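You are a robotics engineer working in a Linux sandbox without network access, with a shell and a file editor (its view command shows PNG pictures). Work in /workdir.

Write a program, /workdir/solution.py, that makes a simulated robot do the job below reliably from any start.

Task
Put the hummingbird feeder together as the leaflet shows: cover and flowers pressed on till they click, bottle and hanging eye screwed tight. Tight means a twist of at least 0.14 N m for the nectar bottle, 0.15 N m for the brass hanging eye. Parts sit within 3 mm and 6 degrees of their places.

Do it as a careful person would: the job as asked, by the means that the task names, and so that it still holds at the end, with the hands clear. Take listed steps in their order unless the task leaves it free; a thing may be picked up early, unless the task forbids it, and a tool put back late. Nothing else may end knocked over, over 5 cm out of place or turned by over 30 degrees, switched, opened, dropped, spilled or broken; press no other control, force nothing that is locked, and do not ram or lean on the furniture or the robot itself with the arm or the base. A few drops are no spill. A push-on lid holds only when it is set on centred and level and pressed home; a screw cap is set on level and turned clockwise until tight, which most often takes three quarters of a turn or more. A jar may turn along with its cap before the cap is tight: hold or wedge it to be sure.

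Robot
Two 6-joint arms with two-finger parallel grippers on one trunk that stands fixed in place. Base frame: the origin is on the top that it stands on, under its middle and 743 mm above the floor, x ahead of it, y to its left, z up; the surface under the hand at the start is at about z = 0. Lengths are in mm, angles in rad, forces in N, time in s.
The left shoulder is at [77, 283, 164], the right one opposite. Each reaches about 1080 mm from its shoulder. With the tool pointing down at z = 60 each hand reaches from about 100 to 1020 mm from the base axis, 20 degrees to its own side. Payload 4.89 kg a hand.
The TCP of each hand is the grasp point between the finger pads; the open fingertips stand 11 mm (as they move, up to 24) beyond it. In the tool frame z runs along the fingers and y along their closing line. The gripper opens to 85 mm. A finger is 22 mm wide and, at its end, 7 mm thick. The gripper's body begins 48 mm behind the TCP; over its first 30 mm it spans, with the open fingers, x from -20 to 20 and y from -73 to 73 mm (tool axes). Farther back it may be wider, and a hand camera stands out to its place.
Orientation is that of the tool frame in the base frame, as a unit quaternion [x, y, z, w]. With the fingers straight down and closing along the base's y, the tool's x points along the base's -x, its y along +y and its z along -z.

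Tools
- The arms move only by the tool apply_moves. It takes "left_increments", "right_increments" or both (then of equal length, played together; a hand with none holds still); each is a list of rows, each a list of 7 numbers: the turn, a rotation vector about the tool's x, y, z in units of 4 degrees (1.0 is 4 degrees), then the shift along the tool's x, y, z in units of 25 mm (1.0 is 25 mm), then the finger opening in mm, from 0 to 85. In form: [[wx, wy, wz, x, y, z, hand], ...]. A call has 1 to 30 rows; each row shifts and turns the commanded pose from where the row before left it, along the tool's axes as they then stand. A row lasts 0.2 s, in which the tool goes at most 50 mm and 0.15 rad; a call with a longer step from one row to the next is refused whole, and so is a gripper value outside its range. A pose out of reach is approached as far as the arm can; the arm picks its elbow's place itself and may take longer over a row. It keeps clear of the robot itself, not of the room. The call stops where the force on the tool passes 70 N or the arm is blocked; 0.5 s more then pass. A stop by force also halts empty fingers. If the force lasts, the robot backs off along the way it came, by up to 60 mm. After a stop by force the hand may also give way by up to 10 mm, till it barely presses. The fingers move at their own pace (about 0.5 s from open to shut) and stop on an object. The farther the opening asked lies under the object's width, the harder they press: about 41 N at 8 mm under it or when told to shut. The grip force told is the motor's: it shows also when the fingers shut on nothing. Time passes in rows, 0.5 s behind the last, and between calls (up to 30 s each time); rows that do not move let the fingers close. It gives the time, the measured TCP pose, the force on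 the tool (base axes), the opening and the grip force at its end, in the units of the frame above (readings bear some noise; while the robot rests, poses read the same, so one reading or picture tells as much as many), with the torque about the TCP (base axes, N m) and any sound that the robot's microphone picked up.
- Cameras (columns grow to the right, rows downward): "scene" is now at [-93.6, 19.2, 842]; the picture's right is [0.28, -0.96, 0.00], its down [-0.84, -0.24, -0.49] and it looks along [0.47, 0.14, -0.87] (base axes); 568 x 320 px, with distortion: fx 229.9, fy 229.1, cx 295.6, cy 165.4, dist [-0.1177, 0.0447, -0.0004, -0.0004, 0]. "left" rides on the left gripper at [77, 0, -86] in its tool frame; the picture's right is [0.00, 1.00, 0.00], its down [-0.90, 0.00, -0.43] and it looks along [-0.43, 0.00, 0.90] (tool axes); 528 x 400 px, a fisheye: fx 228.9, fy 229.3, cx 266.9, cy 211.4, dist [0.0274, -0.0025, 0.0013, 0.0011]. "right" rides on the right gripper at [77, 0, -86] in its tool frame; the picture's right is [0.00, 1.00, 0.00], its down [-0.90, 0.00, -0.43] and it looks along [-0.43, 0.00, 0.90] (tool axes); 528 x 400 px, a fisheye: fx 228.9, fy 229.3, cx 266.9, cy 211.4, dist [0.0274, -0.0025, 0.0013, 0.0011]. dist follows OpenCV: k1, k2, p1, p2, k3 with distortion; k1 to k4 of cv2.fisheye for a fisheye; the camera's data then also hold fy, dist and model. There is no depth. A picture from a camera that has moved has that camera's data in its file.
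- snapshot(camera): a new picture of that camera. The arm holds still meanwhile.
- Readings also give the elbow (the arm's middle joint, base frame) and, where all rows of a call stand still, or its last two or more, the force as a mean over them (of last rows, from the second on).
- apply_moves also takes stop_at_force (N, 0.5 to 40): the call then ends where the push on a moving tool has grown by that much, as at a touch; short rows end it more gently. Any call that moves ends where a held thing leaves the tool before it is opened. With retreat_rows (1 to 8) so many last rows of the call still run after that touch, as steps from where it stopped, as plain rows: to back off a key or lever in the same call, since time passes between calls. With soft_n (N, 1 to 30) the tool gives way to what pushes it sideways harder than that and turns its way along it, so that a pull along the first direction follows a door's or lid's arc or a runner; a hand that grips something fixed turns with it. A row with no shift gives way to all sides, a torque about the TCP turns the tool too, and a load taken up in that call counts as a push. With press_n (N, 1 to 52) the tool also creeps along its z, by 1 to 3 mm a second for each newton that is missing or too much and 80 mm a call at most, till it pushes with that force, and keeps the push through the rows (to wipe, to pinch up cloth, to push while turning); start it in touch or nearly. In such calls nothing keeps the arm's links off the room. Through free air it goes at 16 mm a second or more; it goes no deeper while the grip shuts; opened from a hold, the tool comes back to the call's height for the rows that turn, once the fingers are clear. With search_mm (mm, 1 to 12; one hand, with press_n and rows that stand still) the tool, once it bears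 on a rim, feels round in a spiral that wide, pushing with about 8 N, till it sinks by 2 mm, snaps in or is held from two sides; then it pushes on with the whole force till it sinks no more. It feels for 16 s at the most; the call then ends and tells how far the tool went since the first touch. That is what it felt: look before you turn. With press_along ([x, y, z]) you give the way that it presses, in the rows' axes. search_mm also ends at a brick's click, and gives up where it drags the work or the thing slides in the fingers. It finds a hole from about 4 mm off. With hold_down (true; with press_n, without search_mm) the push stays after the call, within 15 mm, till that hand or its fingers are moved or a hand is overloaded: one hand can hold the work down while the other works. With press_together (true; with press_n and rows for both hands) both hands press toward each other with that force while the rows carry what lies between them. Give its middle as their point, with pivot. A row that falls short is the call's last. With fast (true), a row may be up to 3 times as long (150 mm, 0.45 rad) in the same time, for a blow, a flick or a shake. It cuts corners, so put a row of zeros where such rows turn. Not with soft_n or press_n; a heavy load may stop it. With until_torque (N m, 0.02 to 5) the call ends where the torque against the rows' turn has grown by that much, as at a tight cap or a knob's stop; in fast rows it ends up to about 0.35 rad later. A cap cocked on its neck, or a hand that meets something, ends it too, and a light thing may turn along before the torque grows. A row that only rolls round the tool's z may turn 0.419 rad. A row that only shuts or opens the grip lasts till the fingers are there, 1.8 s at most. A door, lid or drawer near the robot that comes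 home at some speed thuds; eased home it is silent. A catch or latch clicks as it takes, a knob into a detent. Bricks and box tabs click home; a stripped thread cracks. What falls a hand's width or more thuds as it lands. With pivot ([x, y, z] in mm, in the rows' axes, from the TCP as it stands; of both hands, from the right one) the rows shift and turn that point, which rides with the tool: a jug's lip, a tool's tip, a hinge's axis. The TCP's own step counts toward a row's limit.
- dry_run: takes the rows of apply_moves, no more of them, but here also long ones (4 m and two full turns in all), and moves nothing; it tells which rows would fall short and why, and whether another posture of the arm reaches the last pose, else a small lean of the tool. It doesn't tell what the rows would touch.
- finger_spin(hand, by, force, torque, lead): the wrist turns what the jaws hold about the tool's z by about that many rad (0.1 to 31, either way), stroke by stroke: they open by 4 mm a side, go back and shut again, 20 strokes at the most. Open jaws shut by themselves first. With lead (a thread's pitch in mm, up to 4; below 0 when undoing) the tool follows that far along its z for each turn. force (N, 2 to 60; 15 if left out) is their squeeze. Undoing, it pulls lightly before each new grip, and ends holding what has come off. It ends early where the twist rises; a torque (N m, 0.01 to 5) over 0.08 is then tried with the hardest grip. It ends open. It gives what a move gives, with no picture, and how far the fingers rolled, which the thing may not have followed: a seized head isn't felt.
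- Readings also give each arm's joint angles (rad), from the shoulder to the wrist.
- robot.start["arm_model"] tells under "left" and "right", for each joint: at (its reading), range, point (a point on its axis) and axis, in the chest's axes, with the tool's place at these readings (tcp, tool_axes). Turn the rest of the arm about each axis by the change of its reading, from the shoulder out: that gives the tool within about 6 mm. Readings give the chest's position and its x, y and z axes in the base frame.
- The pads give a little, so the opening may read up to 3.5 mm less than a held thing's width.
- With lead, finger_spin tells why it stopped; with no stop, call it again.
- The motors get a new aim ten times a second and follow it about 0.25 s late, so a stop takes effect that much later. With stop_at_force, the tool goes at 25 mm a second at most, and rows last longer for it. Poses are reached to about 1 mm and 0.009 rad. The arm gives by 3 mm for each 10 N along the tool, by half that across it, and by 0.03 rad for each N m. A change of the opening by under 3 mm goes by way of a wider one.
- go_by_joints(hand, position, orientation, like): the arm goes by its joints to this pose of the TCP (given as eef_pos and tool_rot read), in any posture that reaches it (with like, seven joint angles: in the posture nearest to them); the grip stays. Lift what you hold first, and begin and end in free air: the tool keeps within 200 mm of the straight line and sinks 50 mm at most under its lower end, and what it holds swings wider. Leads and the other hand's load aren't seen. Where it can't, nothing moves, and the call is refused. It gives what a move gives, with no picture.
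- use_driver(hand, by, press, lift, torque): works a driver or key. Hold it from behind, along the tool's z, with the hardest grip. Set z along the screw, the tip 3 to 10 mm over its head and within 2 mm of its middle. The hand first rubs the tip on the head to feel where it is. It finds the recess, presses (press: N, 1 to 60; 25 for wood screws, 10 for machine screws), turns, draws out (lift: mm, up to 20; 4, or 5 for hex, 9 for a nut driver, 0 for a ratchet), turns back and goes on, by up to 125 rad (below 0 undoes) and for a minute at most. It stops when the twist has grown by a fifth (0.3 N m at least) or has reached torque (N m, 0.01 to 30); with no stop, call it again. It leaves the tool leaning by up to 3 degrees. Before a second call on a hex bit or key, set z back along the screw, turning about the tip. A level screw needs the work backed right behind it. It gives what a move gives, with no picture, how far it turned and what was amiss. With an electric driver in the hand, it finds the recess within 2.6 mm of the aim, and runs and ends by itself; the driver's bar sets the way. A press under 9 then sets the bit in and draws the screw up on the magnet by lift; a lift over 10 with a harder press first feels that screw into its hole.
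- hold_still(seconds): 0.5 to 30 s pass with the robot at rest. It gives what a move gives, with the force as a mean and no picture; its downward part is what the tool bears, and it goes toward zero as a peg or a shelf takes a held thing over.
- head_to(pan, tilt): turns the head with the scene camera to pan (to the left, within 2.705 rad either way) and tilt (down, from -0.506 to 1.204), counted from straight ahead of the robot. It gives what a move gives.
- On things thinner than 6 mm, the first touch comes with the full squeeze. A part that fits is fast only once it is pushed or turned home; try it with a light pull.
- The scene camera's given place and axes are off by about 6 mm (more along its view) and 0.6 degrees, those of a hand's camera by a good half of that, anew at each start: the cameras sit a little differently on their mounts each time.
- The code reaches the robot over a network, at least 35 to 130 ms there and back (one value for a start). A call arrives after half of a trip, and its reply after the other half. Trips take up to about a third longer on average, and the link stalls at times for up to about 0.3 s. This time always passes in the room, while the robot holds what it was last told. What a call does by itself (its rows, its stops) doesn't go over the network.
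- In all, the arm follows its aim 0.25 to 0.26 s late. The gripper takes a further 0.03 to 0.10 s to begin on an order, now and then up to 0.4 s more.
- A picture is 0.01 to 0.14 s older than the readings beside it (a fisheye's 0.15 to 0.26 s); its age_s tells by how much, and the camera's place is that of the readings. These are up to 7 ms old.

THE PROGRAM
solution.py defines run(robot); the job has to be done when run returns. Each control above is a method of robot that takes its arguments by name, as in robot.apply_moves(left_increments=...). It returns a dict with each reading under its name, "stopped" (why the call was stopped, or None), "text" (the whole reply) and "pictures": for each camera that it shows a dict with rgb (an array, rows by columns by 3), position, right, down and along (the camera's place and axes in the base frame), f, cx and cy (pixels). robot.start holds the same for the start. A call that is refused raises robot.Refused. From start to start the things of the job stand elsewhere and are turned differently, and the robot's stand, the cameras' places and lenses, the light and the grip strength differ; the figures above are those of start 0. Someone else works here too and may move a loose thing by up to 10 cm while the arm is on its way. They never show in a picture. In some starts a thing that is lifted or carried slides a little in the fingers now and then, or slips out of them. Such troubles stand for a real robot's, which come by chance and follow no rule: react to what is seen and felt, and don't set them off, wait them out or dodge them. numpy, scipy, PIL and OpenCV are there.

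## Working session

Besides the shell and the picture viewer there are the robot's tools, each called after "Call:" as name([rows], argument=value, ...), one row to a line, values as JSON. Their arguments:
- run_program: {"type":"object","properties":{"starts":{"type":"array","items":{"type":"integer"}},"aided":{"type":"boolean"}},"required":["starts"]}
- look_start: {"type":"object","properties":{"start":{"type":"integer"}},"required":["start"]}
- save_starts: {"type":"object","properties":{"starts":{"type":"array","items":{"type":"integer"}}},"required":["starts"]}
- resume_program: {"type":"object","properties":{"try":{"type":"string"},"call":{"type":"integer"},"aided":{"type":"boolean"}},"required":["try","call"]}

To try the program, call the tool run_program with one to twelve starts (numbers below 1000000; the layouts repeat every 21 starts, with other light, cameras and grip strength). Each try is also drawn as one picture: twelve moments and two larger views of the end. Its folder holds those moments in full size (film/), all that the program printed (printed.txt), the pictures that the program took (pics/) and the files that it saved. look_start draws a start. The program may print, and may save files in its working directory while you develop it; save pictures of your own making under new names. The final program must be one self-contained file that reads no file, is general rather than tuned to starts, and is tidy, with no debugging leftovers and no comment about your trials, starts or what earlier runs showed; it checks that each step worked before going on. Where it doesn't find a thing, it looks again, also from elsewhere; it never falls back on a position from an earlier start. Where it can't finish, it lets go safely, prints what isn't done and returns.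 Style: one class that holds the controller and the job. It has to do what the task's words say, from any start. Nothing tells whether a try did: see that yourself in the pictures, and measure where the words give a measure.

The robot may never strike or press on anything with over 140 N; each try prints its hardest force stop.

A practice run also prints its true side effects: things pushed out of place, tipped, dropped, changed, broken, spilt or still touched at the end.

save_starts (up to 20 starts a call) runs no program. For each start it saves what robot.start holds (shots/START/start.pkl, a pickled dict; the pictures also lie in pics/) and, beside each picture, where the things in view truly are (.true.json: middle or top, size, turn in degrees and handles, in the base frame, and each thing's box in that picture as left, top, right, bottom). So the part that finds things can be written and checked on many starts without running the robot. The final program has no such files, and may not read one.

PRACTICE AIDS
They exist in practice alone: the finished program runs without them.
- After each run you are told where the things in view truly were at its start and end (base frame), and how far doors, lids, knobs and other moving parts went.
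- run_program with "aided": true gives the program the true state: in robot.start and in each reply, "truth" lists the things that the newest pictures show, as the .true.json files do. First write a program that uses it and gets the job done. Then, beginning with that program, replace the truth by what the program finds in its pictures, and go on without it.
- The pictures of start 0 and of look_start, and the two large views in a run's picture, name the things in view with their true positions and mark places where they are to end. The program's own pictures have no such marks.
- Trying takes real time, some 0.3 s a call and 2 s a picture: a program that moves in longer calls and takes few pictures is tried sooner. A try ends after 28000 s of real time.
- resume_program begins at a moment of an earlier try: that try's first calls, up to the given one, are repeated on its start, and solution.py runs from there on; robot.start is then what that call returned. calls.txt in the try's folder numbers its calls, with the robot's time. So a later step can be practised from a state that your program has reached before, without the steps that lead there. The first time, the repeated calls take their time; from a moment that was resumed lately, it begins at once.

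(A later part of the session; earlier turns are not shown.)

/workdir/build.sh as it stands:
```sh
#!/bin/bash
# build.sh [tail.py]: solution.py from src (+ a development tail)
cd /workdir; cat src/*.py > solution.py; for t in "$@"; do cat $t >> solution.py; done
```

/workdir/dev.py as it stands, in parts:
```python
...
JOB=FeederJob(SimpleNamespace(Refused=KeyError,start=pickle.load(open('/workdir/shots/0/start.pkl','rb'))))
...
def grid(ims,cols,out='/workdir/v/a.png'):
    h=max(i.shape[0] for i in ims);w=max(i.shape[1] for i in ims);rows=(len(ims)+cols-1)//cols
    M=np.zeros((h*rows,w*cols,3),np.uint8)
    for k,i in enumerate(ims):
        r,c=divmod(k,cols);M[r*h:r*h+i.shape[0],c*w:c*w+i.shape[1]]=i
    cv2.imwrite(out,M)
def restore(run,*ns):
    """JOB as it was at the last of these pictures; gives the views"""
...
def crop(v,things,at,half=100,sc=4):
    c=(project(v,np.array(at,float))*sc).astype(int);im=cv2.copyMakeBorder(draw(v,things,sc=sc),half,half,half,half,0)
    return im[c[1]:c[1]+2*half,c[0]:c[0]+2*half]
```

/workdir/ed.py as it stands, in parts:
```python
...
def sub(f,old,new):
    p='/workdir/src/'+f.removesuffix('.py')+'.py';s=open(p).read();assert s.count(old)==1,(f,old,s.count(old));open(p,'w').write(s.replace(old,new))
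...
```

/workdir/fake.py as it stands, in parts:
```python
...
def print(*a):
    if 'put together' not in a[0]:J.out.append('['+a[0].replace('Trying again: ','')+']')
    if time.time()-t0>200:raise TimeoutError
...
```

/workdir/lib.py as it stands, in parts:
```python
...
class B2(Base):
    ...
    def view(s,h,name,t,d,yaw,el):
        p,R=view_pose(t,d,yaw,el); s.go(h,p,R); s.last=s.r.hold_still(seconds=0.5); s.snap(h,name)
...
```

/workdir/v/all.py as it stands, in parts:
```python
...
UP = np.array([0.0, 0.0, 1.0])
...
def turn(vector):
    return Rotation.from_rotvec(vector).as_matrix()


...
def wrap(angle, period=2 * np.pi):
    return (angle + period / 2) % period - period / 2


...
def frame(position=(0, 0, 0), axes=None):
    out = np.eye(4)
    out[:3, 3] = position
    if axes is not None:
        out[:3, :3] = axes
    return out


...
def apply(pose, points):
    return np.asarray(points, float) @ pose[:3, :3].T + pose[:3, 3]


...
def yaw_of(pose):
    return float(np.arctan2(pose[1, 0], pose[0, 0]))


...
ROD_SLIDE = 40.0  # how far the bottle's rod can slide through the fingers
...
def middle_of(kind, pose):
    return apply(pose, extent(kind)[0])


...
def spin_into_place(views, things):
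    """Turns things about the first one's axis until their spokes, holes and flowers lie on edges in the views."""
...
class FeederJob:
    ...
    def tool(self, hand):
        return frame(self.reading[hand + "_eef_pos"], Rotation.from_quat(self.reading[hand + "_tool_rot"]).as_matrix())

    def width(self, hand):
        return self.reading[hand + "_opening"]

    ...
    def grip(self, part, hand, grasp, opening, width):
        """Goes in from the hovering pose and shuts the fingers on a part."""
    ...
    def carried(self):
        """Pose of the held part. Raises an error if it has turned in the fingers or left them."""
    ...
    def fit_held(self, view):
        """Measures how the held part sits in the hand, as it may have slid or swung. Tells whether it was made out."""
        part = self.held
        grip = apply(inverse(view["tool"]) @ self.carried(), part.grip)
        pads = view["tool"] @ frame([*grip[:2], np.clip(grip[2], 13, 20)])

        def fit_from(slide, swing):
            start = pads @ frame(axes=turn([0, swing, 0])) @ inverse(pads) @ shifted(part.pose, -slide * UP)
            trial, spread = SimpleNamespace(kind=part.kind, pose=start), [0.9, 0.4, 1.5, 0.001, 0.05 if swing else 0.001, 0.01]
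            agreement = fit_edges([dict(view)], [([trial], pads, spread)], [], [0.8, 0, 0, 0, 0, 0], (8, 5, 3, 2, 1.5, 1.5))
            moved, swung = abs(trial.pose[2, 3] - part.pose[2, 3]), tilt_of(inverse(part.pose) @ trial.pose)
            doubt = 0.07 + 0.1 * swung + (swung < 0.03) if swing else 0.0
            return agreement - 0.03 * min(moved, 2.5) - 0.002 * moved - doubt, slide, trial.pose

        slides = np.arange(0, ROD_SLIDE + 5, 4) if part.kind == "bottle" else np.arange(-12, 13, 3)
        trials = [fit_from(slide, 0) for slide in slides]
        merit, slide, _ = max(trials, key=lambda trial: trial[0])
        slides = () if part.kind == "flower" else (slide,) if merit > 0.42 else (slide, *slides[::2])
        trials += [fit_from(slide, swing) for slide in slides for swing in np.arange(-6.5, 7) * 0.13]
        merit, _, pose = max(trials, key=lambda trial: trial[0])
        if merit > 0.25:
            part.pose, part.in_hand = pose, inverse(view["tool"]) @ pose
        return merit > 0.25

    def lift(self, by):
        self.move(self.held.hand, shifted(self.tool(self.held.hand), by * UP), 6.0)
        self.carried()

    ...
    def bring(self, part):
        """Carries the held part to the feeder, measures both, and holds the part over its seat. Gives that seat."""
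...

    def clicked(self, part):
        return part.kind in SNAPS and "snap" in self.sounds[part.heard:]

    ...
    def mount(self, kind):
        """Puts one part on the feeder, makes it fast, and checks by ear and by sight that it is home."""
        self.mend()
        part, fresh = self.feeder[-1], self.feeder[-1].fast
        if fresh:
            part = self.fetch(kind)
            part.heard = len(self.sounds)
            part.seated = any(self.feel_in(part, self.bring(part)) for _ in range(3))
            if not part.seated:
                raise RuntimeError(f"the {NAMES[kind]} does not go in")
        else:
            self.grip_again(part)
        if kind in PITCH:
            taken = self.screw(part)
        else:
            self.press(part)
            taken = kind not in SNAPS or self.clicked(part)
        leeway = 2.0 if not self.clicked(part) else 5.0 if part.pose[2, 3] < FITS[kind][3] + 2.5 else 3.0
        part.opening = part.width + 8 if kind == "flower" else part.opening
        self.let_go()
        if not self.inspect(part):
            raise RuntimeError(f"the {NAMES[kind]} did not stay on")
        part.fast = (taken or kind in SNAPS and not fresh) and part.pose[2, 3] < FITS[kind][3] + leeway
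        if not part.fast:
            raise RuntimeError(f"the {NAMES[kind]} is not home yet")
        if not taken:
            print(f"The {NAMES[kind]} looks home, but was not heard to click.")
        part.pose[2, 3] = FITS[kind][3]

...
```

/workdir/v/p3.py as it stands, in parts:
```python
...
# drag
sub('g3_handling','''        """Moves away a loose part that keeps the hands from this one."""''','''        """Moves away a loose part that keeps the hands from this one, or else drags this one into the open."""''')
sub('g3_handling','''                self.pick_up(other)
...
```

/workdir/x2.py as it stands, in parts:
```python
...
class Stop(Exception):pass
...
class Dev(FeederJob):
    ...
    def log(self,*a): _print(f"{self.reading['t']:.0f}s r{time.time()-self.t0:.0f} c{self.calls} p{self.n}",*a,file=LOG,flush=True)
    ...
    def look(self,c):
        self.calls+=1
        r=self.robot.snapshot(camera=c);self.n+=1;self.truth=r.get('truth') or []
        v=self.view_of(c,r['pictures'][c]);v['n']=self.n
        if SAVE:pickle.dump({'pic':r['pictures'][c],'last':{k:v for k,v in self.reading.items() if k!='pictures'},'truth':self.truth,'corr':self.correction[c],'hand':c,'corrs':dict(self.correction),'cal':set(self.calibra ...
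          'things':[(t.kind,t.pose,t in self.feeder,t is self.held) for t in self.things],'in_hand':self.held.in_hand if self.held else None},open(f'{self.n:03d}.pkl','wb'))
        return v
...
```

```bash
cd /workdir && cat > x13.py <<'E'

class Dev2(Dev):
    def yaws(self,tag):
        v=self.look(self.held.hand);T={x['name'].split()[-1]:x['yaw'] for x in self.truth}
        R=self.tool(self.held.hand)
        self.log('NOTE yaw',tag,T.get('dish'),T.get('cover'),f"inhand {(np.degrees(np.arctan2(R[1,1],R[0,1]))-T.get('cover',0))%36:.1f} w{self.width(self.held.hand)}")
    def feel_in(self,part,seat):
        self.yaws('over');r=super().feel_in(part,seat);self.yaws('in');return r
    def press(self,part):
        super().press(part);self.yaws('pressed')
    def mount(self,kind):
        if kind!='cover':raise Stop()
        super().mount(kind)
def run(robot):
    try:Dev2(robot).run()
    except Stop:_print('capped')
    except Exception:_print(traceback.format_exc()[-1500:])
E
./build.sh x2.py x13.py; rm -f log.txt
```

```text
(no output)
```

Call:
run_program(starts=[118,60,100,3,10,115,89,72], aided=true)

```text
start 118: the program ran to its end; ended at 165 s after 71 calls; force stops 0; side effects: none; picture: runs/047_start118/film.png
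truly, at the start (base frame, mm): nectar dish middle [331.0, 151.0, 15.0], turned -98.0 degrees; copper rain roof middle [352.0, 649.0, 18.0], turned -150.0 degrees; ant moat cup middle [176.0, 377.0, 14.0], turned 50.0 degrees; feeder cover middle [337.0, 372.0, 14.0], turned 115.0 degrees; feeding flower middle [213.0, -198.0, 10.0], turned 163.0 degrees; feeding flower middle [175.0, 109.0, 10.0], turned -22.0 degrees; feeding flower middle [271.0, -208.0, 10.0], turned 60.0 degrees; feeding flower middle [409.0, -119.0, 10.0], turned 150.0 degrees; nectar bottle middle [165.0, -52.0, 96.0], turned -22.0 degrees; brass hanging eye middle [323.0, 497.0, 23.0], turned 111.0 degrees; drying block middle [305.0, -65.0, 10.0], turned -90.0 degrees
truly, at the end (base frame, mm): nectar dish middle [332.0, 151.0, 15.0], turned -98.0 degrees; copper rain roof middle [352.0, 649.0, 18.0], turned -150.0 degrees; ant moat cup middle [176.0, 377.0, 14.0], turned 50.0 degrees; feeder cover middle [332.0, 151.0, 37.0], turned 81.0 degrees; feeding flower middle [213.0, -198.0, 10.0], turned 163.0 degrees; feeding flower middle [175.0, 109.0, 10.0], turned -22.0 degrees; feeding flower middle [271.0, -208.0, 10.0], turned 60.0 degrees; feeding flower middle [409.0, -119.0, 10.0], turned 150.0 degrees; nectar bottle middle [165.0, -52.0, 96.0], turned -22.0 degrees; brass hanging eye middle [323.0, 497.0, 23.0], turned 111.0 degrees; drying block middle [305.0, -65.0, 10.0], turned -90.0 degrees; leaflet middle [598.0, 312.0, 133.0], turned -97.0 degrees
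Trying again: the feeder cover slipped out of the fingers
capped

start 60: the program ran to its end; ended at 129 s after 53 calls; force stops 0; side effects: none; picture: runs/047_start60/film.png
truly, at the start (base frame, mm): nectar dish middle [239.0, 29.0, 15.0], turned 41.0 degrees; copper rain roof middle [-82.0, -186.0, 18.0], turned -23.0 degrees; ant moat cup middle [292.0, -239.0, 14.0], turned -138.0 degrees; feeder cover middle [95.0, -106.0, 14.0], turned 42.0 degrees; feeding flower middle [385.0, 304.0, 10.0], turned 35.0 degrees; feeding flower middle [503.0, 103.0, 10.0], turned -86.0 degrees; feeding flower middle [273.0, 235.0, 10.0], turned 158.0 degrees; feeding flower middle [400.0, 65.0, 10.0], turned -73.0 degrees; nectar bottle middle [584.0, 211.0, 96.0], turned -131.0 degrees; brass hanging eye middle [97.0, 138.0, 23.0], turned -139.0 degrees; drying block middle [396.0, 204.0, 10.0], turned 46.0 degrees
truly, at the end (base frame, mm): nectar dish middle [241.0, 30.0, 15.0], turned 41.0 degrees; copper rain roof middle [-82.0, -186.0, 18.0], turned -23.0 degrees; ant moat cup middle [292.0, -239.0, 14.0], turned -138.0 degrees; feeder cover middle [241.0, 30.0, 37.0], turned 40.0 degrees; feeding flower middle [385.0, 304.0, 10.0], turned 35.0 degrees; feeding flower middle [503.0, 103.0, 10.0], turned -86.0 degrees; feeding flower middle [273.0, 235.0, 10.0], turned 158.0 degrees; feeding flower middle [400.0, 65.0, 10.0], turned -73.0 degrees; nectar bottle middle [584.0, 211.0, 96.0], turned -131.0 degrees; brass hanging eye middle [97.0, 138.0, 23.0], turned -139.0 degrees; drying block middle [396.0, 204.0, 10.0], turned 46.0 degrees; leaflet middle [-194.0, 183.0, 133.0], turned 48.0 degrees
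capped

start 100: the program ran to its end; ended at 148 s after 58 calls; force stops 0; side effects: none; picture: runs/047_start100/film.png
truly, at the start (base frame, mm): nectar dish middle [271.0, 154.0, 15.0], turned 94.0 degrees; copper rain roof middle [242.0, 495.0, 18.0], turned 87.0 degrees; ant moat cup middle [473.0, 290.0, 14.0], turned 101.0 degrees; feeder cover middle [305.0, 340.0, 14.0], turned -90.0 degrees; feeding flower middle [434.0, 163.0, 10.0], turned 140.0 degrees; feeding flower middle [258.0, -159.0, 12.0], turned 134.0 degrees; feeding flower middle [434.0, 110.0, 10.0], turned -39.0 degrees; feeding flower middle [170.0, -74.0, 10.0], turned 26.0 degrees; nectar bottle middle [456.0, -64.0, 96.0], turned 101.0 degrees; brass hanging eye middle [126.0, 260.0, 23.0], turned -140.0 degrees; leaflet middle [657.0, 361.0, 133.0], turned -86.0 degrees; drying block middle [335.0, -59.0, 10.0], turned -96.0 degrees
truly, at the end (base frame, mm): nectar dish middle [271.0, 155.0, 15.0], turned 94.0 degrees; copper rain roof middle [242.0, 495.0, 18.0], turned 87.0 degrees; ant moat cup middle [473.0, 290.0, 14.0], turned 101.0 degrees; feeder cover middle [271.0, 155.0, 37.0], turned -86.0 degrees; feeding flower middle [434.0, 163.0, 10.0], turned 140.0 degrees; feeding flower middle [258.0, -159.0, 12.0], turned 134.0 degrees; feeding flower middle [434.0, 110.0, 10.0], turned -39.0 degrees; feeding flower middle [170.0, -74.0, 10.0], turned 26.0 degrees; nectar bottle middle [456.0, -64.0, 96.0], turned 101.0 degrees; brass hanging eye middle [126.0, 260.0, 23.0], turned -140.0 degrees; drying block middle [335.0, -59.0, 10.0], turned -96.0 degrees
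capped

start 3: the program ran to its end; ended at 149 s after 59 calls; force stops 0; side effects: none; picture: runs/047_start3/film.png
truly, at the start (base frame, mm): nectar dish middle [330.0, 32.0, 15.0], turned 3.0 degrees; copper rain roof middle [299.0, 527.0, 18.0], turned -56.0 degrees; ant moat cup middle [247.0, 348.0, 14.0], turned -88.0 degrees; feeder cover middle [136.0, 231.0, 14.0], turned -84.0 degrees; feeding flower middle [372.0, 163.0, 10.0], turned 178.0 degrees; feeding flower middle [176.0, 45.0, 10.0], turned 141.0 degrees; feeding flower middle [152.0, 106.0, 10.0], turned -40.0 degrees; feeding flower middle [148.0, -35.0, 10.0], turned -62.0 degrees; nectar bottle middle [221.0, -193.0, 96.0], turned 52.0 degrees; brass hanging eye middle [389.0, 242.0, 23.0], turned -149.0 degrees; leaflet middle [611.0, 308.0, 133.0], turned -97.0 degrees; drying block middle [308.0, -186.0, 10.0], turned -113.0 degrees
truly, at the end (base frame, mm): nectar dish middle [331.0, 33.0, 15.0], turned 3.0 degrees; copper rain roof middle [299.0, 527.0, 18.0], turned -56.0 degrees; ant moat cup middle [247.0, 348.0, 14.0], turned -88.0 degrees; feeder cover middle [331.0, 33.0, 37.0], turned -87.0 degrees; feeding flower middle [372.0, 163.0, 10.0], turned 178.0 degrees; feeding flower middle [176.0, 45.0, 10.0], turned 141.0 degrees; feeding flower middle [152.0, 106.0, 10.0], turned -40.0 degrees; feeding flower middle [148.0, -35.0, 10.0], turned -62.0 degrees; nectar bottle middle [221.0, -193.0, 96.0], turned 52.0 degrees; brass hanging eye middle [389.0, 242.0, 23.0], turned -149.0 degrees; drying block middle [308.0, -186.0, 10.0], turned -113.0 degrees
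capped

start 10: the program ran to its end; ended at 144 s after 58 calls; force stops 0; side effects: none; picture: runs/047_start10/film.png
truly, at the start (base frame, mm): nectar dish middle [334.0, 184.0, 15.0], turned -88.0 degrees; copper rain roof middle [342.0, 637.0, 18.0], turned -108.0 degrees; ant moat cup middle [93.0, 264.0, 14.0], turned 38.0 degrees; feeder cover middle [244.0, 430.0, 14.0], turned -172.0 degrees; feeding flower middle [195.0, 95.0, 10.0], turned 39.0 degrees; feeding flower middle [203.0, 28.0, 10.0], turned -101.0 degrees; feeding flower middle [452.0, 48.0, 10.0], turned -74.0 degrees; feeding flower middle [200.0, -57.0, 10.0], turned -150.0 degrees; nectar bottle middle [363.0, -217.0, 96.0], turned 151.0 degrees; brass hanging eye middle [387.0, 339.0, 23.0], turned -180.0 degrees; leaflet middle [603.0, 437.0, 133.0], turned -89.0 degrees; drying block middle [333.0, -104.0, 10.0], turned -101.0 degrees
truly, at the end (base frame, mm): nectar dish middle [335.0, 184.0, 15.0], turned -88.0 degrees; copper rain roof middle [342.0, 637.0, 18.0], turned -108.0 degrees; ant moat cup middle [93.0, 264.0, 14.0], turned 38.0 degrees; feeder cover middle [335.0, 184.0, 37.0], turned -178.0 degrees; feeding flower middle [195.0, 95.0, 10.0], turned 39.0 degrees; feeding flower middle [203.0, 28.0, 10.0], turned -101.0 degrees; feeding flower middle [452.0, 48.0, 10.0], turned -74.0 degrees; feeding flower middle [200.0, -57.0, 10.0], turned -150.0 degrees; nectar bottle middle [363.0, -217.0, 96.0], turned 151.0 degrees; brass hanging eye middle [387.0, 339.0, 23.0], turned -180.0 degrees; drying block middle [333.0, -104.0, 10.0], turned -101.0 degrees; leaflet middle [603.0, 437.0, 133.0], turned -89.0 degrees
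capped

start 115: the program ran to its end; ended at 138 s after 58 calls; force stops 0; side effects: none; picture: runs/047_start115/film.png
truly, at the start (base frame, mm): nectar dish middle [334.0, 184.0, 15.0], turned -88.0 degrees; copper rain roof middle [342.0, 637.0, 18.0], turned -108.0 degrees; ant moat cup middle [93.0, 264.0, 14.0], turned 38.0 degrees; feeder cover middle [243.0, 430.0, 14.0], turned -172.0 degrees; feeding flower middle [195.0, 95.0, 10.0], turned 39.0 degrees; feeding flower middle [203.0, 28.0, 10.0], turned -101.0 degrees; feeding flower middle [452.0, 48.0, 10.0], turned -74.0 degrees; feeding flower middle [200.0, -57.0, 10.0], turned -150.0 degrees; nectar bottle middle [363.0, -217.0, 96.0], turned 151.0 degrees; brass hanging eye middle [386.0, 340.0, 23.0], turned -180.0 degrees; drying block middle [333.0, -104.0, 10.0], turned -101.0 degrees; leaflet middle [603.0, 438.0, 133.0], turned -89.0 degrees
truly, at the end (base frame, mm): nectar dish middle [333.0, 184.0, 15.0], turned -88.0 degrees; copper rain roof middle [342.0, 637.0, 18.0], turned -108.0 degrees; ant moat cup middle [93.0, 264.0, 14.0], turned 38.0 degrees; feeder cover middle [333.0, 184.0, 37.0], turned -178.0 degrees; feeding flower middle [195.0, 95.0, 10.0], turned 39.0 degrees; feeding flower middle [203.0, 28.0, 10.0], turned -101.0 degrees; feeding flower middle [452.0, 48.0, 10.0], turned -74.0 degrees; feeding flower middle [200.0, -57.0, 10.0], turned -150.0 degrees; nectar bottle middle [363.0, -217.0, 96.0], turned 151.0 degrees; brass hanging eye middle [386.0, 340.0, 23.0], turned -180.0 degrees; drying block middle [333.0, -104.0, 10.0], turned -101.0 degrees; leaflet middle [603.0, 438.0, 133.0], turned -89.0 degrees
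capped

start 89: the program ran to its end; ended at 159 s after 63 calls; force stops 0; side effects: none; picture: runs/047_start89/film.png
truly, at the start (base frame, mm): nectar dish middle [267.0, 157.0, 15.0], turned -70.0 degrees; copper rain roof middle [367.0, 587.0, 18.0], turned -83.0 degrees; ant moat cup middle [200.0, 427.0, 14.0], turned -177.0 degrees; feeder cover middle [363.0, 381.0, 14.0], turned 28.0 degrees; feeding flower middle [411.0, -116.0, 10.0], turned 7.0 degrees; feeding flower middle [187.0, -75.0, 10.0], turned -118.0 degrees; feeding flower middle [338.0, -182.0, 10.0], turned -173.0 degrees; feeding flower middle [226.0, -149.0, 10.0], turned -147.0 degrees; nectar bottle middle [330.0, -65.0, 102.0], turned -90.0 degrees; brass hanging eye middle [149.0, 345.0, 23.0], turned -86.0 degrees; drying block middle [305.0, -65.0, 10.0], turned -90.0 degrees
truly, at the end (base frame, mm): nectar dish middle [267.0, 158.0, 15.0], turned -70.0 degrees; copper rain roof middle [367.0, 587.0, 18.0], turned -83.0 degrees; ant moat cup middle [200.0, 427.0, 14.0], turned -177.0 degrees; feeder cover middle [267.0, 158.0, 37.0], turned 18.0 degrees; feeding flower middle [411.0, -116.0, 10.0], turned 7.0 degrees; feeding flower middle [187.0, -75.0, 10.0], turned -118.0 degrees; feeding flower middle [226.0, -149.0, 10.0], turned -147.0 degrees; nectar bottle middle [330.0, -65.0, 102.0], turned -90.0 degrees; brass hanging eye middle [149.0, 345.0, 23.0], turned -86.0 degrees; drying block middle [305.0, -65.0, 10.0], turned -90.0 degrees
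capped

start 72: the program ran to its end; ended at 138 s after 59 calls; force stops 0; side effects: none; picture: runs/047_start72/film.png
truly, at the start (base frame, mm): nectar dish middle [325.0, 149.0, 15.0], turned -90.0 degrees; copper rain roof middle [282.0, 643.0, 18.0], turned -118.0 degrees; ant moat cup middle [183.0, 326.0, 14.0], turned -9.0 degrees; feeder cover middle [378.0, 377.0, 14.0], turned 21.0 degrees; feeding flower middle [456.0, 205.0, 10.0], turned 180.0 degrees; feeding flower middle [402.0, -63.0, 10.0], turned 172.0 degrees; feeding flower middle [343.0, -187.0, 9.0], turned 136.0 degrees; feeding flower middle [197.0, 101.0, 10.0], turned 136.0 degrees; nectar bottle middle [122.0, -124.0, 96.0], turned -145.0 degrees; brass hanging eye middle [181.0, 211.0, 23.0], turned 10.0 degrees; leaflet middle [625.0, 382.0, 133.0], turned -93.0 degrees; drying block middle [305.0, -65.0, 10.0], turned -90.0 degrees
truly, at the end (base frame, mm): nectar dish middle [325.0, 151.0, 15.0], turned -90.0 degrees; copper rain roof middle [282.0, 643.0, 18.0], turned -118.0 degrees; ant moat cup middle [183.0, 326.0, 14.0], turned -9.0 degrees; feeder cover middle [325.0, 152.0, 37.0], turned 1.0 degrees; feeding flower middle [456.0, 205.0, 10.0], turned 180.0 degrees; feeding flower middle [402.0, -63.0, 10.0], turned 172.0 degrees; feeding flower middle [343.0, -187.0, 9.0], turned 136.0 degrees; feeding flower middle [197.0, 101.0, 10.0], turned 136.0 degrees; nectar bottle middle [122.0, -124.0, 96.0], turned -145.0 degrees; brass hanging eye middle [181.0, 211.0, 23.0], turned 10.0 degrees; drying block middle [305.0, -65.0, 10.0], turned -90.0 degrees; leaflet middle [625.0, 382.0, 133.0], turned -93.0 degrees
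capped
```

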